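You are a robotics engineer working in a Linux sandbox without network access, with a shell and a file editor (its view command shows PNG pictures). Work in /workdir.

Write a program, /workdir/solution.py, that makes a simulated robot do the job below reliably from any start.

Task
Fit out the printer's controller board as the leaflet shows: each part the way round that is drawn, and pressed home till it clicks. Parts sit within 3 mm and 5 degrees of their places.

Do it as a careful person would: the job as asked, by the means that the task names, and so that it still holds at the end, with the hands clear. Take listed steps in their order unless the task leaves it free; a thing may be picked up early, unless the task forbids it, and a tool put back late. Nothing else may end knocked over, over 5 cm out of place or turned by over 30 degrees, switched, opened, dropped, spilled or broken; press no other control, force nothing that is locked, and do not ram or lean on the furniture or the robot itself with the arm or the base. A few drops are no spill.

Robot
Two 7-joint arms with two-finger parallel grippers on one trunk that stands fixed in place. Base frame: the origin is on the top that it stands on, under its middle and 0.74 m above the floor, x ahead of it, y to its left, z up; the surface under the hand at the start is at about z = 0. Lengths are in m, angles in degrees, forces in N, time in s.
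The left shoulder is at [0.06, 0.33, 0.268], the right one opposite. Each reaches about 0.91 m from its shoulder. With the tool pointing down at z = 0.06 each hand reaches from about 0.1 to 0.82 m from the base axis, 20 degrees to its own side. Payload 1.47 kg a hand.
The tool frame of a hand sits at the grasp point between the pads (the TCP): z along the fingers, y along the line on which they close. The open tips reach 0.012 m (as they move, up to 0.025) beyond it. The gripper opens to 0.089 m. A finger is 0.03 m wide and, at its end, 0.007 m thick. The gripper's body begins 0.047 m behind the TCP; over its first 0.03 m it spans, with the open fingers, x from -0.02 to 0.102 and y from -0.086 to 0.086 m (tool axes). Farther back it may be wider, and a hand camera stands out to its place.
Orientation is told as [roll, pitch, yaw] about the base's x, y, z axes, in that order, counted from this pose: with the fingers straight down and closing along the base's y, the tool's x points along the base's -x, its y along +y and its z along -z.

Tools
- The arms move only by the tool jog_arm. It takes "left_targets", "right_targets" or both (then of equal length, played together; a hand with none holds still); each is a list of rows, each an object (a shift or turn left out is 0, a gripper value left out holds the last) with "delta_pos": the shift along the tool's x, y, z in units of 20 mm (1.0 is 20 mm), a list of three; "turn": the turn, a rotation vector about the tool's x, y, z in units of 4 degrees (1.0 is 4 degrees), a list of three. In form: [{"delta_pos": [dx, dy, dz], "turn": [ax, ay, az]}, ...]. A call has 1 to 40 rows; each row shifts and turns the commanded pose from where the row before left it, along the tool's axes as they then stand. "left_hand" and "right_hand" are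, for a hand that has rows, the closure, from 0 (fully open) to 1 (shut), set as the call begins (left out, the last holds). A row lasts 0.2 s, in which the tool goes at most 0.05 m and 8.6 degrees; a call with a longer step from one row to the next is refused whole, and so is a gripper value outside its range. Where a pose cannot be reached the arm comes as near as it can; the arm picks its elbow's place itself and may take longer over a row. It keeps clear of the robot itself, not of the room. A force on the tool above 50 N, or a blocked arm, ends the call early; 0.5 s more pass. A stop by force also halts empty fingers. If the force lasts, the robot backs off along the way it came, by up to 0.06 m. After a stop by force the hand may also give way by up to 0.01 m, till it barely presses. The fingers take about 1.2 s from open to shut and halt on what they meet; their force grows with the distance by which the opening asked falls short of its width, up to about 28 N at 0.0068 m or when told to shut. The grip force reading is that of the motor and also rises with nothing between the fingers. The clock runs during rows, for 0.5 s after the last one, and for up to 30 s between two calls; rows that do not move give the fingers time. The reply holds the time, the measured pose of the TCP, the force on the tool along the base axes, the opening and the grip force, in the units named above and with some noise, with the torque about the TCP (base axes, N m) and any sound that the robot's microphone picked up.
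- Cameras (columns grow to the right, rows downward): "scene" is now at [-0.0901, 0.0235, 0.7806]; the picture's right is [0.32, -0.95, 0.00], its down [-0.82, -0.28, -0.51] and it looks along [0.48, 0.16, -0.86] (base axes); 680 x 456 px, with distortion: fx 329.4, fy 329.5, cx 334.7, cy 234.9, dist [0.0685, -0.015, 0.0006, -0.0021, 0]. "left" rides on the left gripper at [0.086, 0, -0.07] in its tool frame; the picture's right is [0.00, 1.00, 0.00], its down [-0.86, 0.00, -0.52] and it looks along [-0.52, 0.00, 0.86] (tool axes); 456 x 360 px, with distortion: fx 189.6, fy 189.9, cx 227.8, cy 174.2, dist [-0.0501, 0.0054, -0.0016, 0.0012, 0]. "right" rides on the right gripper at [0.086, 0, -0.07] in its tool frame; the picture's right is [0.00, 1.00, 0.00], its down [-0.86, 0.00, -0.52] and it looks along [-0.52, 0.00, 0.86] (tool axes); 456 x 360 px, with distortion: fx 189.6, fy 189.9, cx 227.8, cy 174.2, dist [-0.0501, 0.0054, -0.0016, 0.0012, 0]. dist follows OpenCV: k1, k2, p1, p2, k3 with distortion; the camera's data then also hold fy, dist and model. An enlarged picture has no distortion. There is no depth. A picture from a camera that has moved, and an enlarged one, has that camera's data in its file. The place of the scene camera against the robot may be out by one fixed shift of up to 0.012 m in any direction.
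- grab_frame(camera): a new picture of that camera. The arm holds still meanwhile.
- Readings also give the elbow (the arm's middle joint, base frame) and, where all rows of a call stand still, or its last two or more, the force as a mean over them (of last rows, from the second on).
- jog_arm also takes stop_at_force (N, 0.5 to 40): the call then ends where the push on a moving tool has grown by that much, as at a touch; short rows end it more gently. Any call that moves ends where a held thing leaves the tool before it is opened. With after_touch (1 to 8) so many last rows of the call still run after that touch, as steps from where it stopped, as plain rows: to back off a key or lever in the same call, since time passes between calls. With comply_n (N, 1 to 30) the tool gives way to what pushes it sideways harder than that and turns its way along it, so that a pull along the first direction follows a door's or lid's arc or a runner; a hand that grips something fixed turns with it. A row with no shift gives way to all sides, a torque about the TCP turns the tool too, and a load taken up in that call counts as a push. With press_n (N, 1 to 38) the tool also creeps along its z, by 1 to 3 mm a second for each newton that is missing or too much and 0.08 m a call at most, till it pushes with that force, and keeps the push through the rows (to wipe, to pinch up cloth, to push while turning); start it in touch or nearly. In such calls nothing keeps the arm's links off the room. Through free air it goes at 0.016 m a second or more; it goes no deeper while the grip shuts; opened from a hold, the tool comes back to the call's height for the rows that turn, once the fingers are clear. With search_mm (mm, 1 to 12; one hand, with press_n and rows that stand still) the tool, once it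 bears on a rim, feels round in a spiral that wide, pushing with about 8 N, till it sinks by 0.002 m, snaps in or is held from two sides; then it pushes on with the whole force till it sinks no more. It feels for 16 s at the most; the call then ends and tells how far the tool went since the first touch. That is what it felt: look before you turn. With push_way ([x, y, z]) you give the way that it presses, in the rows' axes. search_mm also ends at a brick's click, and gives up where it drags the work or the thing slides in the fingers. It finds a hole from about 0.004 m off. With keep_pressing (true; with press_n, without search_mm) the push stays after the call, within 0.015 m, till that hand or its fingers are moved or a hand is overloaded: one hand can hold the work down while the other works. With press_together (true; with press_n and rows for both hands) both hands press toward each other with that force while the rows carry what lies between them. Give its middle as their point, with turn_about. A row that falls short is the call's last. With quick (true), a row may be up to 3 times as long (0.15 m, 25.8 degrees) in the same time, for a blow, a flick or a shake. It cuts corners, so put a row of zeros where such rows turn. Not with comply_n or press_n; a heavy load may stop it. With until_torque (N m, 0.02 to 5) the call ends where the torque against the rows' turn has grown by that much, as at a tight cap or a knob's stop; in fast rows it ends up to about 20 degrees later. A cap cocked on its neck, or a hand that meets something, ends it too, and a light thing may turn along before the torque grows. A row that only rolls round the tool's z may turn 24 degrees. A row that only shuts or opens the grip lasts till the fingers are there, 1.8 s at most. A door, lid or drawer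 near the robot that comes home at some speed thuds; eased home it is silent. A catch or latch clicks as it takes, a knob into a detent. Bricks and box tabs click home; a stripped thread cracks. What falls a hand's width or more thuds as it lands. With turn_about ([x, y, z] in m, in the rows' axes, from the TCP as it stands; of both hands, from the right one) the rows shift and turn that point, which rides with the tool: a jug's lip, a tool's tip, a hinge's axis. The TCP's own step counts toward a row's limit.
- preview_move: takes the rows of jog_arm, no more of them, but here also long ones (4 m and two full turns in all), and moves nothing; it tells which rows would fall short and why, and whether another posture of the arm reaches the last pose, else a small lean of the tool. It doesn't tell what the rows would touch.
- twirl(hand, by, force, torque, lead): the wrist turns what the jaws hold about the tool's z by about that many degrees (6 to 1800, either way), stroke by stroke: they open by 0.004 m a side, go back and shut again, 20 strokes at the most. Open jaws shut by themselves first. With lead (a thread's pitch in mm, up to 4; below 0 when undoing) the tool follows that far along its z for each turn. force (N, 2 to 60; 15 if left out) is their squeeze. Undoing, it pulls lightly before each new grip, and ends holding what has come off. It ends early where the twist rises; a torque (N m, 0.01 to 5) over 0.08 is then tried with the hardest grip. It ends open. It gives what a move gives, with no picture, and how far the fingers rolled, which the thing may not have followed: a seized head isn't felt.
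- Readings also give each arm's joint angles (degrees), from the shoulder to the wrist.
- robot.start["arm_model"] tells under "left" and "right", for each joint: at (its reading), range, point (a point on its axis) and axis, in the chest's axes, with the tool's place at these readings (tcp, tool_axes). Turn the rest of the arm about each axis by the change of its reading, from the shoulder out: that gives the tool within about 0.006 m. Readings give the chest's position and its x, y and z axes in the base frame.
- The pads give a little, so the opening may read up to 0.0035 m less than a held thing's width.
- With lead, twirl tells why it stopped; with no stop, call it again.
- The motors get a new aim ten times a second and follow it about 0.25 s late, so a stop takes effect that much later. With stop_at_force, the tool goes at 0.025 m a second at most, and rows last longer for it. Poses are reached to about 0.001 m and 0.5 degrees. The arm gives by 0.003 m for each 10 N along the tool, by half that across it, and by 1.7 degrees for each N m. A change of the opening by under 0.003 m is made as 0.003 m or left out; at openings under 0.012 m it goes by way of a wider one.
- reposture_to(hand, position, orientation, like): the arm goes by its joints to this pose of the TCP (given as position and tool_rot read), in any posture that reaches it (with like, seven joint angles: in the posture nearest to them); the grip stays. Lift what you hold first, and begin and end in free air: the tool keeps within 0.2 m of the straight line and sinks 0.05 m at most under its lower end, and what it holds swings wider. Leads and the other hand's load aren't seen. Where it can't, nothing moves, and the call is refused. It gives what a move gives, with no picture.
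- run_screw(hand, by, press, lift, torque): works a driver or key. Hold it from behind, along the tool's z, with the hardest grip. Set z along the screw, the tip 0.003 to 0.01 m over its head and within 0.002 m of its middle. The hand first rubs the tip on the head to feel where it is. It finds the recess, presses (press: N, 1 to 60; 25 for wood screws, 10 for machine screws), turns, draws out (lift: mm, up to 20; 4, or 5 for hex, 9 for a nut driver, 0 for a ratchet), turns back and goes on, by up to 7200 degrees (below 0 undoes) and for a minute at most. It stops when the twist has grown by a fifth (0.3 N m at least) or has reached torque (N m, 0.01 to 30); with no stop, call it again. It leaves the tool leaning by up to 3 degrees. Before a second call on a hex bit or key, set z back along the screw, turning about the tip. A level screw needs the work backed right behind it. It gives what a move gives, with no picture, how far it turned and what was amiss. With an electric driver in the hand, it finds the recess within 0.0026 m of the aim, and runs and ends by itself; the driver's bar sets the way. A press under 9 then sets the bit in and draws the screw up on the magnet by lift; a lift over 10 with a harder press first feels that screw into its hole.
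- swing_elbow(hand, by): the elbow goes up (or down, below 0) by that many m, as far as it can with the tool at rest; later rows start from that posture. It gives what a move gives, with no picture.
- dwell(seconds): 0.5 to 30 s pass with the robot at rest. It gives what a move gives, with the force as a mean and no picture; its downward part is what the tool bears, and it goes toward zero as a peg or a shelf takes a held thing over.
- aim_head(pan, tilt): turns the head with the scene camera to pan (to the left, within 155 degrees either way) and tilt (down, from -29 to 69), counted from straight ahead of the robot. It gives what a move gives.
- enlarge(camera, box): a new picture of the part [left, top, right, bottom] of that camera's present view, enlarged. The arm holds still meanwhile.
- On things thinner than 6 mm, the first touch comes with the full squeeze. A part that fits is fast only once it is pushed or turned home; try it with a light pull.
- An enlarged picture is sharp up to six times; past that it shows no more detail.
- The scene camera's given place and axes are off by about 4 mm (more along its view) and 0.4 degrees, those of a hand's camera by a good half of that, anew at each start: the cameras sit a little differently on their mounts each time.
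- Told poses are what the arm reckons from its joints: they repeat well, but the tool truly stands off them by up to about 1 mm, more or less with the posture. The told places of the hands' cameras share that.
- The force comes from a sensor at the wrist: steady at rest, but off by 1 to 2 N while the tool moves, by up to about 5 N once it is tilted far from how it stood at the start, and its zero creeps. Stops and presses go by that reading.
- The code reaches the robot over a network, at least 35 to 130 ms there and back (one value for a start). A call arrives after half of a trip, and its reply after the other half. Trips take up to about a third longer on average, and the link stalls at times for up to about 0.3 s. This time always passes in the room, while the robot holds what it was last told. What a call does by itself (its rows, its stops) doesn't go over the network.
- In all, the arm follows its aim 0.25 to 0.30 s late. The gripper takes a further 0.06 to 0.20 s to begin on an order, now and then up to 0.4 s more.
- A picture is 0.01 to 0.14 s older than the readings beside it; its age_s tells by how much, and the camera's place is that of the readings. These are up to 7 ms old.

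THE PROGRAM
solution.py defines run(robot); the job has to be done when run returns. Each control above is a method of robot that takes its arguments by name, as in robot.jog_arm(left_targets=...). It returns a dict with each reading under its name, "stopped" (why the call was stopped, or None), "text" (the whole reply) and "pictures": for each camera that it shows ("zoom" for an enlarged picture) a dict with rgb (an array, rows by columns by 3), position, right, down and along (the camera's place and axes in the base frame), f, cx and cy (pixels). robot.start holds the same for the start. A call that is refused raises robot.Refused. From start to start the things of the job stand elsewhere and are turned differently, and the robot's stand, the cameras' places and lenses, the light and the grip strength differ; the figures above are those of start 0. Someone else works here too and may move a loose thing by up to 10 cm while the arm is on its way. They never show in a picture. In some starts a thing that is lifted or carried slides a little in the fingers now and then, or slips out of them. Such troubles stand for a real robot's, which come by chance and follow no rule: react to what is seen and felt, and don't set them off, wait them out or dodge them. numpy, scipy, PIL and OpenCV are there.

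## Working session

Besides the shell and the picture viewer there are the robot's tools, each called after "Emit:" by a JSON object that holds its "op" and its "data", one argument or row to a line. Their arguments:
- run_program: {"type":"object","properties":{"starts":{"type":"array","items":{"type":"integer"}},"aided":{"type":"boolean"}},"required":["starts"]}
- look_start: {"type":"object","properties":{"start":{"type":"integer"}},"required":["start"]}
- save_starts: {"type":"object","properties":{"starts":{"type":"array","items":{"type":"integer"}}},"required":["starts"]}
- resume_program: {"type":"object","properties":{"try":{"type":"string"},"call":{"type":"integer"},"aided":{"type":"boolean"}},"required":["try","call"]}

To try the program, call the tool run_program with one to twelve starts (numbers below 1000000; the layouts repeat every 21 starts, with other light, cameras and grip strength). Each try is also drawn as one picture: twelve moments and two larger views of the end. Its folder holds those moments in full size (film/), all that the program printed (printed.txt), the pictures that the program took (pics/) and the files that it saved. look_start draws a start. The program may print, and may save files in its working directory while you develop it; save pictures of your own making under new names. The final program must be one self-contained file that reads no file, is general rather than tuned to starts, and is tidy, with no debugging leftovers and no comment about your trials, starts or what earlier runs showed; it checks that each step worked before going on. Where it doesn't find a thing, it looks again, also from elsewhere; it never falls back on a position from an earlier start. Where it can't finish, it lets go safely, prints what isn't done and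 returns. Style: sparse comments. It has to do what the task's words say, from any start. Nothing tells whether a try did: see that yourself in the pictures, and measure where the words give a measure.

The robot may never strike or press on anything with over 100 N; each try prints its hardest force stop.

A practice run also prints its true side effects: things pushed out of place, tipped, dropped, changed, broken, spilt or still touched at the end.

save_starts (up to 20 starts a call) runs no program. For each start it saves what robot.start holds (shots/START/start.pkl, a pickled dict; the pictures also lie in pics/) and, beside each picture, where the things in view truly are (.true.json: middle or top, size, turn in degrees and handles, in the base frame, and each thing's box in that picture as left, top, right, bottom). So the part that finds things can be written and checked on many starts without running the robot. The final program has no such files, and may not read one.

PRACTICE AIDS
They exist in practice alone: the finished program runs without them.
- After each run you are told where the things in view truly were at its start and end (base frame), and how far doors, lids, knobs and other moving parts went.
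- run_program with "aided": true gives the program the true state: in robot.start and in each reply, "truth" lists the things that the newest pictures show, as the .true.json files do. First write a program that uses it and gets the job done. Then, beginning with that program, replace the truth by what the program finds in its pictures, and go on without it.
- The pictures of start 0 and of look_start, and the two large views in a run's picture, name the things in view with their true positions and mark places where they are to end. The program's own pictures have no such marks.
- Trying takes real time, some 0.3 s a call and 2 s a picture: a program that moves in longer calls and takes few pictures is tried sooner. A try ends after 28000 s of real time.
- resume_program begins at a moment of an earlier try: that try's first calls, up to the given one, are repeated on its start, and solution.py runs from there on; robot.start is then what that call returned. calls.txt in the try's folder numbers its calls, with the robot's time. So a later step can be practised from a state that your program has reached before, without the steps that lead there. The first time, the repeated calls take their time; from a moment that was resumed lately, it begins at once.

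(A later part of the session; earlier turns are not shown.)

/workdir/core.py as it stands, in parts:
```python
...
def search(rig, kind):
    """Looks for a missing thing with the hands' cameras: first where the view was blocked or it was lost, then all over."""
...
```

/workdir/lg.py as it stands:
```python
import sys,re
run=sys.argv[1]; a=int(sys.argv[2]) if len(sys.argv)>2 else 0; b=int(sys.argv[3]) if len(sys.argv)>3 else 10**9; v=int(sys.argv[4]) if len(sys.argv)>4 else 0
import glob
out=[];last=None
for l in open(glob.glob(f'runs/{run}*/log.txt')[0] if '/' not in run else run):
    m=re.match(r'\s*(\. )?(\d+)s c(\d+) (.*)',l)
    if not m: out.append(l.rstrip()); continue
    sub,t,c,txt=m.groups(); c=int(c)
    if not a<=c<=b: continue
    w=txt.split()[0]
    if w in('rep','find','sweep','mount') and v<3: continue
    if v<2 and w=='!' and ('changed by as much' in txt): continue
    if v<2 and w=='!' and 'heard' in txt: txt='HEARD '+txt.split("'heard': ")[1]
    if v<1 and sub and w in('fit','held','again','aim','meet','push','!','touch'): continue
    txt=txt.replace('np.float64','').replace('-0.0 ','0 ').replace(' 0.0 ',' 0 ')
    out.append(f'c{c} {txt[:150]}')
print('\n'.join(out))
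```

Emit:
{"op": "run_program", "data": {
  "starts": [0,1,2,5,7,9,10,16,17,18],
  "aided": true
}}

```text
start 0: the program ran to its end; ended at 491 s after 257 calls; force stops 0; side effects: wb relay is still touched; picture: runs/024_start0/film.png
truly, at the start (base frame, m): controller board middle [0.267, 0.364, 0.044], turned 119.0 degrees; pillar middle [0.205, 0.255, 0.018], turned 119.0 degrees; pillar middle [0.1, 0.194, 0.018], turned -23.0 degrees; yellow relay middle [0.115, 0.062, 0.008], turned 46.0 degrees; motor driver middle [0.423, 0.111, 0.008], turned -46.0 degrees; motor driver middle [0.668, 0.531, 0.008], turned 116.0 degrees; wide terminal middle [0.55, 0.245, 0.007], turned 76.0 degrees; motor driver middle [0.51, 0.301, 0.008], turned -135.0 degrees; motor driver middle [0.272, 0.165, 0.008], turned 120.0 degrees; blue fuse middle [0.066, 0.138, 0.002], turned -71.0 degrees; blue fuse middle [0.335, 0.175, 0.002], turned -95.0 degrees; radio module middle [0.209, 0.097, 0.008], turned 172.0 degrees; motor driver middle [0.621, 0.572, 0.008], turned 163.0 degrees; narrow terminal middle [0.186, 0.138, 0.007], turned -130.0 degrees; narrow terminal middle [0.35, -0.053, 0.007], turned 72.0 degrees; memory card middle [0.235, -0.023, 0.02], turned -146.0 degrees
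truly, at the end (base frame, m): controller board middle [0.267, 0.364, 0.044], turned 119.0 degrees; pillar middle [0.205, 0.255, 0.018], turned 119.0 degrees; pillar middle [0.1, 0.194, 0.018], turned -23.0 degrees; yellow relay middle [0.264, 0.456, 0.069], turned -62.0 degrees; motor driver middle [0.423, 0.111, 0.008], turned -46.0 degrees; motor driver middle [0.668, 0.531, 0.008], turned 116.0 degrees; wide terminal middle [0.55, 0.245, 0.007], turned 76.0 degrees; motor driver middle [0.51, 0.301, 0.008], turned -135.0 degrees; motor driver middle [0.272, 0.165, 0.008], turned 120.0 degrees; blue fuse middle [0.066, 0.138, 0.002], turned -71.0 degrees; blue fuse middle [0.335, 0.175, 0.002], turned -95.0 degrees; radio module middle [0.209, 0.097, 0.008], turned 172.0 degrees; motor driver middle [0.621, 0.572, 0.008], turned 163.0 degrees; narrow terminal middle [0.186, 0.138, 0.007], turned -130.0 degrees; narrow terminal middle [0.35, -0.053, 0.007], turned 72.0 degrees; memory card middle [0.235, -0.023, 0.02], turned -146.0 degrees

start 1: the program ran to its end; ended at 450 s after 233 calls; force stops 0; side effects: wb relay is still touched; picture: runs/024_start1/film.png
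truly, at the start (base frame, m): controller board middle [0.525, 0.075, 0.044], turned -84.0 degrees; pillar middle [0.29, 0.07, 0.018], turned -55.0 degrees; pillar middle [0.319, -0.168, 0.018], turned -101.0 degrees; yellow relay middle [0.215, 0.13, 0.008], turned -57.0 degrees; motor driver middle [0.539, -0.073, 0.008], turned -165.0 degrees; motor driver middle [0.819, 0.092, 0.008], turned 101.0 degrees; wide terminal middle [0.755, 0.035, 0.007], turned 94.0 degrees; motor driver middle [0.645, 0.098, 0.008], turned -139.0 degrees; motor driver middle [0.642, -0.117, 0.008], turned -71.0 degrees; blue fuse middle [0.451, 0.285, 0.002], turned -13.0 degrees; blue fuse middle [0.391, 0.002, 0.002], turned -87.0 degrees; radio module middle [0.403, 0.105, 0.008], turned -8.0 degrees; motor driver middle [0.722, -0.075, 0.008], turned -166.0 degrees; narrow terminal middle [0.329, 0.048, 0.007], turned -79.0 degrees; narrow terminal middle [0.2, -0.001, 0.007], turned 149.0 degrees; memory card middle [0.304, -0.029, 0.02], turned 180.0 degrees
truly, at the end (base frame, m): controller board middle [0.522, 0.076, 0.044], turned -85.0 degrees; pillar middle [0.29, 0.07, 0.018], turned -55.0 degrees; pillar middle [0.319, -0.168, 0.018], turned -101.0 degrees; yellow relay middle [0.489, -0.012, 0.068], turned 95.0 degrees; motor driver middle [0.539, -0.073, 0.008], turned -165.0 degrees; motor driver middle [0.819, 0.092, 0.008], turned 101.0 degrees; wide terminal middle [0.755, 0.035, 0.007], turned 94.0 degrees; motor driver middle [0.645, 0.098, 0.008], turned -139.0 degrees; motor driver middle [0.642, -0.117, 0.008], turned -71.0 degrees; blue fuse middle [0.451, 0.285, 0.002], turned -13.0 degrees; blue fuse middle [0.391, 0.002, 0.002], turned -87.0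 degrees; radio module middle [0.403, 0.105, 0.008], turned -8.0 degrees; motor driver middle [0.722, -0.075, 0.008], turned -166.0 degrees; narrow terminal middle [0.329, 0.048, 0.007], turned -79.0 degrees; narrow terminal middle [0.2, -0.001, 0.007], turned 149.0 degrees; memory card middle [0.304, -0.029, 0.02], turned 180.0 degrees

start 2: the program ran to its end; ended at 472 s after 249 calls; force stops 0; side effects: wb radio is still touched; picture: runs/024_start2/film.png
truly, at the start (base frame, m): controller board middle [0.565, 0.089, 0.044], turned 93.0 degrees; pillar middle [0.461, -0.129, 0.018], turned 48.0 degrees; pillar middle [0.675, 0.041, 0.018], turned -54.0 degrees; yellow relay middle [0.415, 0.085, 0.008], turned -89.0 degrees; motor driver middle [0.719, 0.114, 0.008], turned 41.0 degrees; motor driver middle [0.74, -0.069, 0.008], turned 54.0 degrees; wide terminal middle [0.693, -0.006, 0.007], turned -136.0 degrees; motor driver middle [0.53, -0.058, 0.008], turned -168.0 degrees; motor driver middle [0.682, -0.129, 0.008], turned 14.0 degrees; blue fuse middle [0.241, 0.172, 0.002], turned -6.0 degrees; blue fuse middle [0.609, -0.122, 0.002], turned 17.0 degrees; radio module middle [0.43, 0.031, 0.008], turned 127.0 degrees; motor driver middle [0.682, 0.223, 0.008], turned 159.0 degrees; narrow terminal middle [0.327, -0.1, 0.007], turned 24.0 degrees; narrow terminal middle [0.485, -0.07, 0.007], turned 21.0 degrees; memory card middle [0.265, -0.007, 0.02], turned 179.0 degrees
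truly, at the end (base frame, m): controller board middle [0.565, 0.089, 0.044], turned 93.0 degrees; pillar middle [0.461, -0.129, 0.018], turned 48.0 degrees; pillar middle [0.675, 0.041, 0.018], turned -54.0 degrees; yellow relay middle [0.415, 0.085, 0.008], turned -89.0 degrees; motor driver middle [0.719, 0.114, 0.008], turned 41.0 degrees; motor driver middle [0.74, -0.069, 0.008], turned 54.0 degrees; wide terminal middle [0.693, -0.006, 0.007], turned -136.0 degrees; motor driver middle [0.53, -0.058, 0.008], turned -168.0 degrees; motor driver middle [0.682, -0.129, 0.008], turned 14.0 degrees; blue fuse middle [0.241, 0.172, 0.002], turned -6.0 degrees; blue fuse middle [0.609, -0.122, 0.002], turned 17.0 degrees; radio module middle [0.569, 0.151, 0.061], turned 92.0 degrees; motor driver middle [0.682, 0.223, 0.008], turned 159.0 degrees; narrow terminal middle [0.327, -0.1, 0.007], turned 24.0 degrees; narrow terminal middle [0.485, -0.07, 0.007], turned 21.0 degrees; memory card middle [0.265, -0.007, 0.02], turned 179.0 degrees

start 5: the program ran to its end; ended at 361 s after 209 calls; force stops 0; side effects: wb fuse0 is still touched; picture: runs/024_start5/film.png
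truly, at the start (base frame, m): controller board middle [0.283, 0.252, 0.044], turned -117.0 degrees; pillar middle [0.291, -0.067, 0.018], turned -98.0 degrees; pillar middle [0.071, 0.064, 0.018], turned -170.0 degrees; yellow relay middle [0.395, 0.054, 0.008], turned -40.0 degrees; motor driver middle [0.657, 0.472, 0.008], turned 166.0 degrees; motor driver middle [0.478, 0.294, 0.008], turned 0.0 degrees; wide terminal middle [0.324, 0.52, 0.007], turned 34.0 degrees; motor driver middle [0.452, 0.39, 0.008], turned -8.0 degrees; motor driver middle [0.683, 0.425, 0.008], turned -104.0 degrees; blue fuse middle [0.456, 0.218, 0.002], turned -43.0 degrees; blue fuse middle [0.534, 0.244, 0.002], turned 170.0 degrees; radio module middle [0.443, 0.17, 0.008], turned 48.0 degrees; motor driver middle [0.374, 0.125, 0.008], turned -132.0 degrees; narrow terminal middle [0.07, 0.168, 0.007], turned -85.0 degrees; narrow terminal middle [0.146, 0.102, 0.007], turned -113.0 degrees; memory card middle [0.188, -0.046, 0.02], turned -127.0 degrees
truly, at the end (base frame, m): controller board middle [0.282, 0.249, 0.044], turned -116.0 degrees; pillar middle [0.291, -0.067, 0.018], turned -98.0 degrees; pillar middle [0.071, 0.064, 0.018], turned -170.0 degrees; yellow relay middle [0.395, 0.054, 0.008], turned -40.0 degrees; motor driver middle [0.657, 0.472, 0.008], turned 166.0 degrees; motor driver middle [0.478, 0.294, 0.008], turned 0.0 degrees; wide terminal middle [0.324, 0.52, 0.007], turned 34.0 degrees; motor driver middle [0.452, 0.39, 0.008], turned -8.0 degrees; motor driver middle [0.683, 0.425, 0.008], turned -104.0 degrees; blue fuse middle [0.232, 0.25, 0.065], turned 62.0 degrees; blue fuse middle [0.534, 0.244, 0.002], turned 170.0 degrees; radio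 module middle [0.443, 0.17, 0.008], turned 48.0 degrees; motor driver middle [0.374, 0.125, 0.008], turned -132.0 degrees; narrow terminal middle [0.07, 0.168, 0.007], turned -85.0 degrees; narrow terminal middle [0.146, 0.102, 0.007], turned -113.0 degrees; memory card middle [0.188, -0.046, 0.02], turned -127.0 degrees

start 7: the program ran to its end; ended at 464 s after 241 calls; force stops 0; side effects: wb radio is still touched; picture: runs/024_start7/film.png
truly, at the start (base frame, m): controller board middle [0.365, 0.242, 0.044], turned -135.0 degrees; pillar middle [0.232, -0.096, 0.018], turned -163.0 degrees; pillar middle [0.298, 0.339, 0.018], turned 111.0 degrees; yellow relay middle [0.187, 0.263, 0.008], turned -35.0 degrees; motor driver middle [0.576, 0.37, 0.008], turned 21.0 degrees; motor driver middle [0.396, 0.116, 0.008], turned -173.0 degrees; wide terminal middle [0.49, 0.332, 0.007], turned 118.0 degrees; motor driver middle [0.445, 0.507, 0.008], turned -113.0 degrees; motor driver middle [0.368, 0.435, 0.008], turned -44.0 degrees; blue fuse middle [0.501, 0.239, 0.002], turned 139.0 degrees; blue fuse middle [0.182, 0.15, 0.002], turned -15.0 degrees; radio module middle [0.238, 0.146, 0.008], turned -72.0 degrees; motor driver middle [0.337, 0.398, 0.008], turned -130.0 degrees; narrow terminal middle [0.472, 0.164, 0.007], turned -138.0 degrees; narrow terminal middle [0.364, -0.026, 0.007], turned -105.0 degrees; memory card middle [0.229, -0.014, 0.02], turned -121.0 degrees
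truly, at the end (base frame, m): controller board middle [0.365, 0.242, 0.044], turned -135.0 degrees; pillar middle [0.232, -0.096, 0.018], turned -163.0 degrees; pillar middle [0.298, 0.339, 0.018], turned 111.0 degrees; yellow relay middle [0.187, 0.263, 0.008], turned -35.0 degrees; motor driver middle [0.576, 0.37, 0.008], turned 21.0 degrees; motor driver middle [0.396, 0.116, 0.008], turned -173.0 degrees; wide terminal middle [0.49, 0.332, 0.007], turned 118.0 degrees; motor driver middle [0.445, 0.507, 0.008], turned -113.0 degrees; motor driver middle [0.368, 0.435, 0.008], turned -44.0 degrees; blue fuse middle [0.501, 0.239, 0.002], turned 139.0 degrees; blue fuse middle [0.182, 0.15, 0.002], turned -15.0 degrees; radio module middle [0.317, 0.203, 0.061], turned -136.0 degrees; motor driver middle [0.337, 0.398, 0.008], turned -130.0 degrees; narrow terminal middle [0.472, 0.164, 0.007], turned -138.0 degrees; narrow terminal middle [0.364, -0.026, 0.007], turned -105.0 degrees; memory card middle [0.229, -0.014, 0.02], turned -121.0 degrees

start 9: the program ran to its end; ended at 445 s after 385 calls; force stops 0; side effects: none; picture: runs/024_start9/film.png
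truly, at the start (base frame, m): controller board middle [0.171, -0.131, 0.044], turned 170.0 degrees; pillar middle [0.148, -0.43, 0.018], turned -33.0 degrees; pillar middle [0.369, -0.105, 0.018], turned 129.0 degrees; yellow relay middle [0.26, -0.315, 0.008], turned 59.0 degrees; motor driver middle [0.175, 0.195, 0.008], turned -142.0 degrees; motor driver middle [0.407, 0.003, 0.008], turned -63.0 degrees; wide terminal middle [0.238, 0.134, 0.007], turned -58.0 degrees; motor driver middle [0.226, 0.086, 0.008], turned 109.0 degrees; motor driver middle [0.229, -0.002, 0.008], turned 87.0 degrees; blue fuse middle [0.177, -0.279, 0.002], turned -8.0 degrees; blue fuse middle [0.344, -0.253, 0.002], turned 103.0 degrees; radio module middle [0.39, -0.329, 0.008], turned 13.0 degrees; motor driver middle [0.139, 0.075, 0.008], turned -34.0 degrees; narrow terminal middle [0.011, -0.231, 0.007], turned -9.0 degrees; narrow terminal middle [0.352, -0.163, 0.007], turned -174.0 degrees; memory card middle [0.322, -0.443, 0.02], turned -93.0 degrees
truly, at the end (base frame, m): controller board middle [0.171, -0.131, 0.044], turned 170.0 degrees; pillar middle [0.369, -0.105, 0.018], turned 129.0 degrees; yellow relay middle [0.26, -0.315, 0.008], turned 59.0 degrees; motor driver middle [0.175, 0.195, 0.008], turned -142.0 degrees; motor driver middle [0.407, 0.003, 0.008], turned -63.0 degrees; wide terminal middle [0.238, 0.134, 0.007], turned -58.0 degrees; motor driver middle [0.226, 0.086, 0.008], turned 109.0 degrees; motor driver middle [0.229, -0.002, 0.008], turned 87.0 degrees; blue fuse middle [0.177, -0.279, 0.002], turned -8.0 degrees; blue fuse middle [0.344, -0.253, 0.002], turned 103.0 degrees; radio module middle [0.325, -0.036, 0.01], turned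 180.0 degrees; motor driver middle [0.139, 0.075, 0.008], turned -34.0 degrees; narrow terminal middle [0.011, -0.231, 0.007], turned -9.0 degrees; narrow terminal middle [0.352, -0.163, 0.007], turned -174.0 degrees; fan bridge middle [0.379, 0.154, 0.009], turned 88.0 degrees; leaflet middle [0.562, -0.148, 0.133], turned -85.0 degrees

start 10: the program ran to its end; ended at 504 s after 278 calls; force stops 0; side effects: wb relay is still touched; picture: runs/024_start10/film.png
truly, at the start (base frame, m): controller board middle [0.41, 0.296, 0.044], turned -139.0 degrees; pillar middle [0.258, 0.359, 0.018], turned 73.0 degrees; pillar middle [0.624, 0.363, 0.018], turned 17.0 degrees; yellow relay middle [0.397, 0.008, 0.008], turned 140.0 degrees; motor driver middle [0.245, 0.463, 0.008], turned -167.0 degrees; motor driver middle [0.529, 0.463, 0.008], turned -180.0 degrees; wide terminal middle [0.651, 0.281, 0.007], turned 106.0 degrees; motor driver middle [0.379, 0.115, 0.008], turned 161.0 degrees; motor driver middle [0.486, 0.184, 0.008], turned -106.0 degrees; blue fuse middle [0.452, -0.082, 0.002], turned 160.0 degrees; blue fuse middle [0.297, -0.067, 0.002], turned 131.0 degrees; radio module middle [0.273, 0.22, 0.008], turned -76.0 degrees; motor driver middle [0.555, 0.415, 0.008], turned -155.0 degrees; narrow terminal middle [0.335, 0.016, 0.007], turned -8.0 degrees; narrow terminal middle [0.438, 0.162, 0.007], turned 124.0 degrees; memory card middle [0.223, 0.041, 0.02], turned -144.0 degrees
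truly, at the end (base frame, m): controller board middle [0.409, 0.296, 0.044], turned -139.0 degrees; pillar middle [0.258, 0.359, 0.018], turned 73.0 degrees; pillar middle [0.624, 0.363, 0.018], turned 17.0 degrees; yellow relay middle [0.32, 0.274, 0.069], turned 41.0 degrees; motor driver middle [0.245, 0.463, 0.008], turned -167.0 degrees; motor driver middle [0.529, 0.463, 0.008], turned -180.0 degrees; wide terminal middle [0.651, 0.281, 0.007], turned 106.0 degrees; motor driver middle [0.379, 0.115, 0.008], turned 161.0 degrees; motor driver middle [0.486, 0.184, 0.008], turned -106.0 degrees; blue fuse middle [0.452, -0.082, 0.002], turned 160.0 degrees; blue fuse middle [0.297, -0.067, 0.002], turned 131.0 degrees; radio module middle [0.273, 0.22, 0.008], turned -76.0 degrees; motor driver middle [0.555, 0.415, 0.008], turned -155.0 degrees; narrow terminal middle [0.335, 0.016, 0.007], turned -8.0 degrees; narrow terminal middle [0.438, 0.162, 0.007], turned 124.0 degrees; memory card middle [0.223, 0.041, 0.02], turned -144.0 degrees

start 16: the program ran to its end; ended at 257 s after 151 calls; force stops 0; side effects: wb fuse1 is still touched; picture: runs/024_start16/film.png
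truly, at the start (base frame, m): controller board middle [0.34, 0.281, 0.044], turned -127.0 degrees; pillar middle [0.437, 0.139, 0.018], turned 162.0 degrees; pillar middle [0.477, 0.349, 0.018], turned -120.0 degrees; yellow relay middle [0.134, 0.198, 0.008], turned 156.0 degrees; motor driver middle [0.272, 0.439, 0.008], turned -143.0 degrees; motor driver middle [0.446, 0.422, 0.008], turned 159.0 degrees; wide terminal middle [0.425, 0.485, 0.007], turned -34.0 degrees; motor driver middle [0.545, 0.621, 0.008], turned -59.0 degrees; motor driver middle [0.663, 0.364, 0.008], turned -110.0 degrees; blue fuse middle [0.2, 0.341, 0.002], turned -111.0 degrees; blue fuse middle [0.21, 0.167, 0.002], turned -2.0 degrees; radio module middle [0.131, 0.01, 0.008], turned 140.0 degrees; motor driver middle [0.506, 0.23, 0.008], turned 22.0 degrees; narrow terminal middle [0.091, -0.034, 0.007], turned -143.0 degrees; narrow terminal middle [0.242, 0.106, 0.007], turned -36.0 degrees; memory card middle [0.301, 0.023, 0.02], turned -135.0 degrees
truly, at the end (base frame, m): controller board middle [0.34, 0.28, 0.044], turned -126.0 degrees; pillar middle [0.437, 0.139, 0.018], turned 162.0 degrees; pillar middle [0.477, 0.349, 0.018], turned -120.0 degrees; yellow relay middle [0.134, 0.198, 0.008], turned 156.0 degrees; motor driver middle [0.272, 0.439, 0.008], turned -143.0 degrees; motor driver middle [0.446, 0.422, 0.008], turned 159.0 degrees; wide terminal middle [0.425, 0.485, 0.007], turned -34.0 degrees; motor driver middle [0.545, 0.621, 0.008], turned -59.0 degrees; motor driver middle [0.663, 0.364, 0.008], turned -110.0 degrees; blue fuse middle [0.2, 0.341, 0.002], turned -111.0 degrees; blue fuse middle [0.291, 0.286, 0.065], turned -126.0 degrees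; radio module middle [0.131, 0.01, 0.008], turned 140.0 degrees; motor driver middle [0.506, 0.23, 0.008], turned 22.0 degrees; narrow terminal middle [0.091, -0.034, 0.007], turned -143.0 degrees; narrow terminal middle [0.242, 0.106, 0.007], turned -36.0 degrees; memory card middle [0.301, 0.023, 0.02], turned -135.0 degrees

start 17: the program ran to its end; ended at 322 s after 188 calls; force stops 0; side effects: wb fuse0 is still touched; picture: runs/024_start17/film.png
truly, at the start (base frame, m): controller board middle [0.258, 0.168, 0.044], turned 43.0 degrees; pillar middle [0.431, 0.092, 0.018], turned 75.0 degrees; pillar middle [0.018, 0.167, 0.018], turned -15.0 degrees; yellow relay middle [0.326, -0.036, 0.008], turned 149.0 degrees; motor driver middle [0.613, 0.262, 0.008], turned -102.0 degrees; motor driver middle [0.403, 0.297, 0.008], turned 158.0 degrees; wide terminal middle [0.32, 0.308, 0.007], turned -45.0 degrees; motor driver middle [0.364, 0.049, 0.008], turned -47.0 degrees; motor driver middle [0.54, 0.394, 0.008], turned -115.0 degrees; blue fuse middle [0.076, -0.124, 0.002], turned 126.0 degrees; blue fuse middle [0.166, 0.246, 0.002], turned -179.0 degrees; radio module middle [0.106, -0.007, 0.008], turned 114.0 degrees; motor driver middle [0.427, 0.449, 0.008], turned -174.0 degrees; narrow terminal middle [0.171, 0.033, 0.007], turned 25.0 degrees; narrow terminal middle [0.24, -0.203, 0.007], turned -122.0 degrees; memory card middle [0.189, -0.063, 0.02], turned -136.0 degrees
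truly, at the end (base frame, m): controller board middle [0.258, 0.164, 0.044], turned 42.0 degrees; pillar middle [0.431, 0.092, 0.018], turned 75.0 degrees; pillar middle [0.018, 0.167, 0.018], turned -15.0 degrees; yellow relay middle [0.326, -0.036, 0.008], turned 149.0 degrees; motor driver middle [0.613, 0.262, 0.008], turned -102.0 degrees; motor driver middle [0.403, 0.297, 0.008], turned 158.0 degrees; wide terminal middle [0.32, 0.308, 0.007], turned -45.0 degrees; motor driver middle [0.364, 0.049, 0.008], turned -47.0 degrees; motor driver middle [0.54, 0.394, 0.008], turned -115.0 degrees; blue fuse middle [0.304, 0.153, 0.065], turned -138.0 degrees; blue fuse middle [0.166, 0.246, 0.002], turned -179.0 degrees; radio module middle [0.106, -0.007, 0.008], turned 114.0 degrees; motor driver middle [0.427, 0.449, 0.008], turned -174.0 degrees; narrow terminal middle [0.171, 0.033, 0.007], turned 25.0 degrees; narrow terminal middle [0.24, -0.203, 0.007], turned -122.0 degrees; memory card middle [0.189, -0.063, 0.02], turned -136.0 degrees

start 18: the program ran to its end; ended at 429 s after 211 calls; force stops 0; side effects: wb radio is still touched; picture: runs/024_start18/film.png
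truly, at the start (base frame, m): controller board middle [0.335, 0.347, 0.044], turned 126.0 degrees; pillar middle [0.186, 0.187, 0.018], turned -91.0 degrees; pillar middle [0.096, 0.189, 0.018], turned 69.0 degrees; yellow relay middle [0.415, 0.093, 0.008], turned -38.0 degrees; motor driver middle [0.363, 0.508, 0.008], turned -111.0 degrees; motor driver middle [0.731, 0.408, 0.008], turned 165.0 degrees; wide terminal middle [0.509, 0.386, 0.007], turned -69.0 degrees; motor driver middle [0.387, 0.178, 0.008], turned 123.0 degrees; motor driver middle [0.491, 0.48, 0.008], turned 163.0 degrees; blue fuse middle [0.275, -0.077, 0.002], turned 98.0 degrees; blue fuse middle [0.213, 0.08, 0.002], turned 10.0 degrees; radio module middle [0.445, 0.177, 0.008], turned -128.0 degrees; motor driver middle [0.178, 0.279, 0.008], turned 168.0 degrees; narrow terminal middle [0.265, -0.149, 0.007], turned 36.0 degrees; narrow terminal middle [0.059, -0.044, 0.007], turned 118.0 degrees; memory card middle [0.232, -0.016, 0.02], turned -135.0 degrees
truly, at the end (base frame, m): controller board middle [0.335, 0.347, 0.044], turned 126.0 degrees; pillar middle [0.186, 0.187, 0.018], turned -91.0 degrees; pillar middle [0.096, 0.189, 0.018], turned 69.0 degrees; yellow relay middle [0.415, 0.093, 0.008], turned -38.0 degrees; motor driver middle [0.363, 0.508, 0.008], turned -111.0 degrees; motor driver middle [0.731, 0.408, 0.008], turned 165.0 degrees; wide terminal middle [0.509, 0.386, 0.007], turned -69.0 degrees; motor driver middle [0.387, 0.178, 0.008], turned 123.0 degrees; motor driver middle [0.491, 0.48, 0.008], turned 163.0 degrees; blue fuse middle [0.275, -0.077, 0.002], turned 98.0 degrees; blue fuse middle [0.213, 0.08, 0.002], turned 10.0 degrees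; radio module middle [0.304, 0.4, 0.061], turned 126.0 degrees; motor driver middle [0.178, 0.279, 0.008], turned 168.0 degrees; narrow terminal middle [0.265, -0.149, 0.007], turned 36.0 degrees; narrow terminal middle [0.059, -0.044, 0.007], turned 118.0 degrees; memory card middle [0.232, -0.016, 0.02], turned -135.0 degrees
```

```bash
cd /workdir; cat > st3.py <<'E'
import sys,glob,re
for f in sorted(glob.glob(f'runs/{sys.argv[1]}_*/log.txt')):
    s=f.split('start')[1].split('/')[0]; out=[]
    for l in open(f):
        if ' rim ' in l and 'TROUB' not in l: out.append(l.split(' rim ')[1].strip())
        m=re.search(r'X trial (\d) hang \[(.*)\]',l)
        if m: v=list(map(float,m.group(2).split())); out.append(f'\n  {v[2]:.1f} ({v[0]:.1f},{v[1]:.1f},y{v[5]:.1f})')
        m=re.search(r'X after (\w+) sunk (\S+)',l)
        if m: out.append(f'{m.group(1)}{float(m.group(2)):.1f}')
        if 'X click' in l: out.append('CLICK')
        if 'TROUBLE' in l: out.append('!'+l.split()[-1])
    print(s,*out)
E
python st3.py 024
```

```text
0 relay left 0.45 
  -0.8 (-0.1,1.1,y-0.3) x0.2 yaw0.1 ry0.5 y0.3 rx1.1 
  -1.5 (-0.3,-0.1,y-0.3) yaw0.4 ry0.4 y0.3 rx0.5 search0.7 x0.8 
  -1.3 (-0.2,0.4,y0.0) ry0.2 y0.5 rx0.5 search0.8 x0.9 yaw0.7 
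  -1.3 (0.1,0.8,y0.0) y0.1 rx0.3 search0.5 x0.5 yaw0.7 ry0.8 
  -1.2 (-0.1,0.8,y-0.2) rx0.4 search0.6 x0.6 yaw0.7 ry0.7 y0.7 
  -1.3 (0.1,0.5,y-0.2) search0.3 x0.6 yaw0.9 ry0.7 y0.7 rx0.8 
  -1.3 (0.2,0.2,y0.1) x0.3 yaw0.5 ry0.7 y0.8 rx0.6 search0.9
1 relay left 1.04 
  -1.5 (0.3,-0.5,y-0.2) x-0.1 yaw-0.0 ry0.4 y0.4 rx0.6 search1.9 
  0.2 (-0.9,-0.0,y0.0) yaw-0.0 ry0.2 y0.2 rx0.2 search1.9 
  -0.4 (-0.3,-0.3,y-0.4) ry-0.0 y-0.0 rx-0.3 search0.0 x-0.1 yaw-0.1 
  -0.5 (-0.1,-0.3,y-0.2) y-0.0 rx-0.0 search1.3 
  -0.3 (-1.2,-0.5,y0.0) rx-0.2 search1.6 
  -0.4 (-0.7,-0.5,y-0.4) search0.1 x-0.0 yaw0.1 ry0.3 y0.5 rx0.3 
  -0.8 (0.3,-0.4,y0.0) x0.0 yaw-0.0 ry-0.0 y0.1 rx0.3 search1.6
10 !seat !seat !seat relay left -1.87 
  -1.0 (-0.1,-1.4,y0.1) x0.1 yaw0.3 ry0.5 y0.5 rx0.3 search0.4 
  -1.3 (-0.4,-0.8,y-0.2) yaw0.1 ry0.2 y0.2 rx0.1 search0.6 x0.7 
  -1.5 (-0.3,-0.0,y0.1) ry0.2 y0.2 rx0.2 search0.4 x0.3 yaw0.5 
  -1.3 (0.0,-0.5,y-0.4) y0.2 rx0.6 search1.0 
  -1.3 (-0.6,-0.4,y0.3) rx0.4 search0.9 
  -1.3 (-0.4,-0.7,y0.0) search0.5 x0.6 yaw0.7 ry0.9 y0.9 rx0.7 
  -1.3 (-0.3,-0.4,y-0.0) x0.5 yaw0.6 ry0.9 y0.7 rx0.6 search1.0
16 !reach !posture fuse right 0.43 
  -1.3 (-0.2,-0.5,y0.1) x0.5 yaw0.6 ry0.6 y0.6 rx0.6 search3.2 
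  -1.6 (-0.4,-0.0,y0.1) yaw-0.1 ry1.5 
  -2.8 (0.1,0.0,y0.0) 
  -2.7 (-0.5,0.1,y-0.1) 
  -3.5 (-0.6,0.9,y0.0) 
  -3.5 (-0.0,0.8,y0.2) 
  -3.5 (-0.2,0.6,y0.1)
17 fuse right -0.50 
  -1.5 (-0.2,0.2,y0.0) x0.3 yaw0.5 ry0.8 y0.9 
  -1.4 (-0.4,-0.1,y0.1) yaw0.1 ry0.8 y0.9 
  -1.6 (-0.0,-0.3,y-0.1) ry0.3 y0.3 rx1.0 
  -1.6 (-0.0,-0.4,y-0.0) y0.0 rx0.2 search2.7 
  -0.7 (-0.4,-0.5,y0.1) rx0.0 search1.9 
  -1.5 (-0.7,-1.2,y0.2) search0.9 x0.8 yaw0.8 ry0.9 y0.9 rx0.9 
  -2.3 (0.1,0.0,y0.1)
18 radio left -0.07 
  -0.4 (0.1,-0.2,y0.3) x0.2 yaw0.6 ry0.7 y0.7 rx0.4 search0.7 
  -0.1 (-0.2,-1.2,y0.4) yaw0.8 ry0.6 y0.8 rx0.8 search1.0 
  -0.6 (0.2,-0.9,y0.6) ry0.3 y0.1 rx0.2 search0.2 x0.3 yaw0.3 
  -0.3 (0.4,0.0,y-0.1) y0.4 rx0.8 search0.3 x0.5 yaw0.8 ry0.7 
  -0.3 (0.5,-0.3,y0.2) rx0.5 search1.1 
  0.1 (0.1,0.5,y0.0) search1.4 
  -1.1 (0.3,-1.5,y-0.2) x0.1 yaw0.2 ry0.1 y0.2 rx0.1 search0.3
2 radio left 0.48 
  -1.0 (-0.3,-1.1,y-0.2) x-0.0 yaw0.1 ry0.0 y0.0 rx0.2 search0.4 
  -0.9 (0.4,-0.9,y-0.1) yaw0.3 ry0.3 y0.3 rx0.3 search0.5 x0.5 
  -0.8 (0.2,-0.9,y-0.0) ry0.5 y0.5 rx0.6 search0.8 x0.8 yaw0.7 
  -1.1 (0.5,-0.9,y-0.1) y0.3 rx0.4 search0.6 x0.6 yaw0.6 ry0.5 
  -1.3 (0.3,-1.3,y0.3) rx0.0 search0.1 x0.2 yaw0.1 ry0.4 y0.4 
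  -1.4 (0.5,-1.0,y-0.1) search0.2 x0.3 yaw0.3 ry0.7 y0.7 rx0.4 
  -1.4 (0.2,-0.9,y-0.1) x0.2 yaw0.4 ry0.5 y0.5 rx0.4 search0.5
5 fuse right 0.11 
  -1.4 (0.1,-0.1,y0.0) x0.1 yaw0.1 ry0.3 y0.4 rx0.9 search3.0 
  -0.6 (0.2,0.7,y0.3) yaw0.1 ry0.3 y0.3 rx1.5 
  -1.6 (-0.3,0.2,y0.2) ry0.5 y0.6 rx1.0 
  -2.5 (-0.1,-0.7,y0.5) 
  -2.2 (0.7,-0.3,y0.5) rx0.2 search2.7 
  -1.5 (1.0,0.5,y-0.2) search7.2 
  -1.9 (0.5,-0.3,y0.3) x0.1 yaw0.1 ry0.2 y0.2 rx0.0 search1.1
7 radio right 0.32 
  -0.6 (0.5,-0.1,y0.2) x0.2 yaw0.4 ry0.3 y0.3 rx0.7 search0.8 
  -0.7 (0.2,0.0,y0.3) yaw0.2 ry0.5 y0.5 rx0.3 search0.2 x0.6 
  -0.6 (0.2,0.2,y-0.3) ry0.6 y0.6 rx0.8 search1.0 
  -1.3 (0.4,-0.2,y-0.1) y0.1 rx0.1 search0.4 x0.4 yaw0.1 ry0.1 
  -1.2 (0.3,-0.6,y0.1) rx0.2 search0.6 x0.5 yaw0.4 ry0.5 y0.5 
  -0.8 (0.5,-0.6,y-0.4) search0.7 x0.7 yaw0.7 ry0.7 y0.7 rx1.0 
  -1.2 (0.9,-0.2,y0.1) x0.3 yaw0.4 ry0.3 y0.3 rx0.6 search0.7
9 !was !seen !was !was !was !was !was !was !was !was !was !was
```

```bash
cd /workdir && grep -E 'X (trial|search|slid)' runs/024_start1/log.txt | cut -c1-260 | head -12; grep -E 'X search' runs/024_start0/log.txt runs/024_start2/log.txt runs/024_start5/log.txt -h | cut -c1-300 | sed -n '1p;2p;8p;9p;15p;16p'; grep -E ' X ' runs/024_start0/log.txt | sed -n 1,22p | cut -c1-130
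```

```text
97s c56 X trial 0 hang [0.3 -0.5 -1.5 0.1 -0.2 -0.2 -0.1 0.4 7.1 -22.1 -17.7 -0.0]
144s c77 X search [0.2 -0.0 -3.4 -0.1 -0.4 0.3 1.7 0.4 9.0 -81.7 -11.1 -50.0] None t: 143.8 left_position: [0.4921, -0.0137, 0.0925] left_tool_rot: [-2.4, -2.3, 96.3] left_contact_force: [-0.4, 1.7, 9.1] left_mean force: [0.4, -0.02, 8.11] left_torque: [0.02, 
150s c83 X slid [0.1 0.0 0.0 -0.1 0.2 0.2] board [-0.7 -0.1 0.0 -0.0 0.0 -0.0]
156s c87 X trial 1 hang [-0.9 -0.0 0.2 -0.0 0.3 0.0 1.1 1.3 8.0 25.4 -43.1 -10.0]
196s c104 X search [1.4 2.8 -1.7 0.1 0.0 0.0 2.4 4.5 9.8 214.3 -64.0 -49.9] None t: 196.3 left_position: [0.4892, -0.012, 0.0942] left_tool_rot: [-2.2, -2.1, 95.8] left_contact_force: [-4.5, 2.0, 9.9] left_mean force: [-0.87, -0.33, 8.0] left_torque: [0.04, 0.
201s c109 X slid [0.2 -0.0 0.0 -0.1 0.1 0.2] board [-0.4 -0.2 0.0 -0.0 0.0 -0.0]
207s c113 X trial 2 hang [-0.3 -0.3 -0.4 0.2 -0.2 -0.4 0.5 1.4 8.5 -26.5 33.1 -0.0]
242s c126 X search [-0.1 -1.3 -0.3 0.3 -0.4 0.2 2.5 2.2 10.0 64.1 -57.4 -19.9] None t: 241.8 left_position: [0.4934, -0.0132, 0.0955] left_tool_rot: [-1.9, -2.6, 95.8] left_contact_force: [-2.3, 2.3, 10.1] left_mean force: [-0.47, 0.97, 7.97] left_torque: [0.0
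258s c139 X slid [0.0 -0.1 0.0 -0.1 0.0 0.1] board [-0.0 -0.2 -0.0 -0.0 0.0 -0.0]
264s c143 X trial 3 hang [-0.1 -0.3 -0.5 0.3 -0.0 -0.2 -0.5 0.2 6.7 -15.5 42.0 -0.0]
293s c152 X search [1.2 2.5 -1.7 1.3 -0.6 -1.4 1.6 6.6 10.2 228.6 -25.2 40.1] None t: 293.1 left_position: [0.49, -0.0125, 0.0941] left_tool_rot: [-0.8, -2.9, 94.0] left_contact_force: [-6.5, 1.0, 10.3] left_mean force: [-1.75, -0.24, 7.89] left_torque: [0.0, 
298s c157 X slid [0.1 -0.0 0.0 -0.0 0.1 0.1] board [0.1 -0.5 -0.0 -0.0 0.0 -0.0]
178s c97 X search [-0.1 -0.8 -2.1 -0.4 -0.1 -0.3 5.5 -1.9 9.1 7.2 -233.1 -10.0] None t: 178.2 left_position: [0.2654, 0.4568, 0.093] left_tool_rot: [-0.5, -2.5, -151.1] left_contact_force: [1.2, -5.4, 9.6] left_mean force: [0.98, -1.99, 8.55] left_torque: [-0.24, -0.1, -0.01] left_wid
232s c123 X search [-0.1 -0.8 -2.1 -0.2 -0.6 0.3 5.0 -0.6 9.3 -44.2 -181.5 -20.0] None t: 231.7 left_position: [0.2656, 0.4572, 0.0929] left_tool_rot: [-0.1, -3.7, -150.7] left_contact_force: [2.1, -4.4, 9.8] left_mean force: [0.85, -1.42, 8.46] left_torque: [-0.22, -0.03, -0.02] left_w
173s c89 X search [0.5 -1.1 -1.4 -0.1 0.2 0.5 -1.9 2.9 7.8 21.7 28.8 -20.0] None t: 173.0 left_position: [0.5636, 0.1512, 0.0858] left_tool_rot: [-0.8, 0.8, 93.3] left_contact_force: [-2.9, -2.3, 7.8] left_mean force: [-1.38, -1.0, 7.59] left_torque: [-0.04, 0.02, -0.02] left_widt
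224s c115 X search [-0.1 -0.6 -1.5 -0.1 -0.1 0.3 -2.0 3.0 9.3 31.1 18.3 -30.0] None t: 224.2 left_position: [0.563, 0.1505, 0.0857] left_tool_rot: [-0.7, 0.3, 93.0] left_contact_force: [-3.0, -2.4, 9.3] left_mean force: [-0.53, -1.6, 7.64] left_torque: [-0.03, 0.03, -0.03] left_width
279s c163 X search [0.5 -0.9 -4.9 0.2 0.1 -0.8 0.9 -0.7 8.1 -107.4 -53.5 -10.0] None t: 279.0 left_position: [0.2172, 0.2729, 0.6602] left_tool_rot: [2.0, 0.6, -134.1] left_contact_force: [-0.2, -0.3, -0.4] left_mean force: [-0.08, -0.19, -0.28] left_torque: [0.05, -0.03, -0.01] left_
295s c174 X search [3.7 0.8 -8.7 0.5 -0.9 -0.1 -0.4 -0.2 1.4 -35.8 -17.8 -10.0] stopped in row 2 (right hand): it sank and bears again, or is held from two sides; the commanded pose is now the measured one t: 295.4 left_position: [0.2172, 0.2729, 0.6602] left_tool_rot: [2.0, 0.6, -134.1] left_contac
95s c53 X trial 0 hang [-0.1 1.1 -0.8 0.1 0.0 -0.3 0.9 0.6 6.0 77.6 -66.2 -0.0]
97s c54 X x [0.1 1.0 -0.9 0.2 0.4 -0.3 -4.0 1.7 5.0 155.8 176.5 -10.0]
99s c55 X x [-0.1 0.9 -0.9 0.1 -0.3 -0.3 5.4 1.6 5.4 100.7 -147.8 -0.0]
100s c56 X x [-0.1 1.0 -0.9 -0.0 -0.1 -0.3 2.9 0.5 6.2 51.4 -51.6 -0.0]
102s c57 X after x sunk 0.20 [0.0 1.0 -1.0 0.1 0.1 -0.3 -0.5 1.2 5.9 65.2 55.2 0.0]
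103s c58 X yaw [-0.1 0.7 -1.0 0.3 0.1 1.8 -1.4 0.7 5.6 89.6 98.9 -10.0]
105s c59 X yaw [0.2 0.3 -0.8 -0.1 0.2 -2.3 -1.2 -0.1 6.9 -44.5 105.0 0.0]
107s c60 X yaw [0.1 0.1 -0.9 0.2 0.1 -0.3 -1.1 0.7 5.7 88.5 76.6 -10.0]
108s c61 X after yaw sunk 0.10 [0.1 0.1 -0.9 0.2 0.1 -0.3 -1.1 0.7 5.7 74.9 72.7 -10.0]
110s c62 X ry [-0.1 0.1 -1.1 0.1 2.5 -0.3 -0.3 -1.0 7.0 28.2 30.1 0.0]
111s c63 X ry [-0.2 0.1 -1.2 0.1 -2.3 -0.1 2.0 -0.7 6.9 22.3 -1.0 0.0]
113s c64 X ry [-0.2 0.4 -1.3 -0.0 0.0 -0.2 -0.3 -1.0 7.1 4.9 8.7 10.0]
114s c65 X after ry sunk 0.50 [-0.2 0.3 -1.3 0.1 -0.1 -0.2 1.6 0.0 6.3 65.0 -47.7 -0.0]
116s c66 X y [-0.2 0.4 -1.3 -0.1 -0.1 -0.2 0.9 -1.5 7.2 -6.9 -53.4 -0.0]
118s c67 X y [-0.2 -0.2 -1.1 0.6 0.0 -0.2 1.0 4.4 4.4 209.8 -14.0 0.0]
119s c68 X y [-0.1 -0.2 -1.1 0.1 -0.1 -0.2 1.6 -0.2 8.6 -34.1 -61.1 -0.0]
121s c69 X after y sunk 0.30 [-0.1 -0.2 -1.1 0.2 0.1 -0.2 -0.7 1.1 5.6 100.1 35.7 0.0]
122s c70 X rx [0.0 -0.3 -0.9 2.4 0.3 -0.3 -0.1 0.4 6.5 15.6 48.5 -10.0]
124s c71 X rx [-0.3 -1.5 -1.8 -2.6 0.1 -0.4 1.3 0.3 5.2 15.4 -54.4 10.0]
126s c72 X rx [0.0 -1.3 -1.9 -0.2 -0.1 -0.5 0.2 -1.6 5.6 -51.6 -51.4 -0.0]
127s c73 X after rx sunk 1.10 [0.0 -1.3 -1.9 0.1 0.1 -0.5 -1.2 1.0 6.2 35.9 2.8 10.0]
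130s c76 X slid [-0.2 -0.1 0.0 0.5 0.1 0.3] board [0.2 -0.2 0.0 0.0 0.0 0.0]
```

```bash
cd /workdir && python lg.py 023_start10 612 640 1 | grep -v -E 'fit |held' | cut -c1-130; echo; python lg.py 023_start2 336 350 1 | grep -v -E 'fit board' | cut -c1-130; echo; python lg.py 023_start5 900 914 1 | grep -v -E 'fit board' | cut -c1-130
```

```text
c613 rim relay left 0.27
c615 aim [0.0 0.1 -0.3 0 0.1 0.0]
c616 lower True 7.60 [-0.1 -0.6 0.3]
c617 push 9 [0.1 -0.7 7.4] -0.10 0
c618 push 12 [-0.4 -2.7 11.1] -0.30 0
c618 lowered relay -1.20 of 6.80 [0.2 0.5 0 -0.1 -0.1 -0.1] [-0.4 -2.7 11.1] 0
c621 aim [0.4 0.6 0 0 -0.2 -0.1]
c622 lower True 8.30 [-0.9 -0.7 0.8]
c623 push 9 [-0.6 -1.6 7.1] -0.40 0
c624 push 12 [-0.5 -3.2 10.2] -1.20 0
c625 lower False 6.80 [-2.0 -2.8 13.5]
c625 lowered relay -2.00 of 6.80 [0.2 0.2 0 0 -0.1 -0.1] [-2.0 -2.8 13.5] 0
c626 push 17 [-0.3 0.4 17.1] -0.10 0
c628 in relay -2.17 [0.3 0 4.6 0 -1.3 0.1]
c633 proud relay 6.65 True [0.7 0.1 -6.6 0.2 0 -0.1]
c634 TROUBLE the relay does not click home
c635 way relay [320.6 274.8 64.1] left open 35.00 23.00 tilt 1.31
c637 again relay [0.8] 0.94 [-0.7 -4.0 -0.3 0 0 -2.2]
c639 TROUBLE the relay is not where it was
c640 TROUBLE there is no way to take up a relay

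c336 aim [1.4 0 0.7 -0.1 0.2 0.0]
c337 lower True 9.00 [-0.1 -1.0 1.9]
c338 push 9 [2.6 -1.0 6.1] -0.70 0
c339 push 12 [0.1 -1.2 11.5] -1.20 0
c340 lower False 7.80 [0.2 -1.0 11.5]
c340 lowered radio -1.06 of 6.20 [-0.1 -0.5 0 0.3 0.1 0.0] [0.2 -1.0 11.5] 0
c343 held radio stayed 0.53 0.61 slid 0.34 [0.1 0 -1.0 -0.1 -11.0 0.1]
c343 fit radio 0.90 [0 0 -0.1 -0.5 0.1 0.1]
c343 in radio -1.13 [-0.1 -0.6 5.1 0 0.6 0.0]
c348 proud radio 8.53 True [0.4 -0.2 -8.5 -0.1 0.1 0.2]
c349 TROUBLE the radio does not click home
c350 TROUBLE there is no way to take up a radio
c350 TROUBLE there is no way to take up a radio
c350 TROUBLE there is no way to take up a radio
c350 TROUBLE there is no way to take up a radio
c350 TROUBLE there is no way to take up a radio
c350 TROUBLE there is no way to take up a radio
c350 TROUBLE there is no way to take up a radio
c350 TROUBLE there is no way to take up a radio
c350 TROUBLE there is no way to take up a radio
c350 TROUBLE there is no way to take up a radio

c900 lower True 7.50 [-0.1 -0.2 0.2]
c901 push 9 [-0.3 0.5 8.3] -0.20 0
c902 push 12 [0.4 1.2 10.6] -0.40 0
c902 lowered fuse -1.09 of 6.40 [-0.9 -0.2 0 0.1 0.1 -0.1] [0.4 1.2 10.6] 0
c905 held fuse stayed 1.25 0.92 slid 1.22 [-1.1 0.1 2.0 0.1 3.7 -0.0]
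c905 fit fuse 0.75 [0.2 0.3 -0.1 1.0 -0.4 -0.0]
c905 in fuse -1.19 [0.4 -0.3 5.2 -0.3 1.1 0.0]
c910 proud fuse 7.38 True [0.4 0 -7.4 -0.1 0 -0.3]
c911 ! jog_arm None {'right hand out of reach, approached as far as the arm can': 'row 2 (row 2: the arm would meet the other arm;
c911 resync [-0.1 0.1 48.6 0 0.1 0.0]
c912 ! jog_arm None {'right hand out of reach, approached as far as the arm can': 'row 1 (row 1: the arm would meet the other arm;
c912 resync [0.0 0.1 48.8 0 0.1 0.0]
c913 ! jog_arm None {'right hand out of reach, approached as far as the arm can': 'row 1 (row 1: the arm would meet the other arm;
c913 resync [0.0 0.1 48.7 0 0.1 0.0]
c913 TROUBLE a pose is out of reach
c914 ! jog_arm None {'right hand out of reach, approached as far as the arm can': 'row 1 (row 1: the arm would meet the other arm;
c914 resync [0.0 0 80.0 0 0.0 0.0]
```

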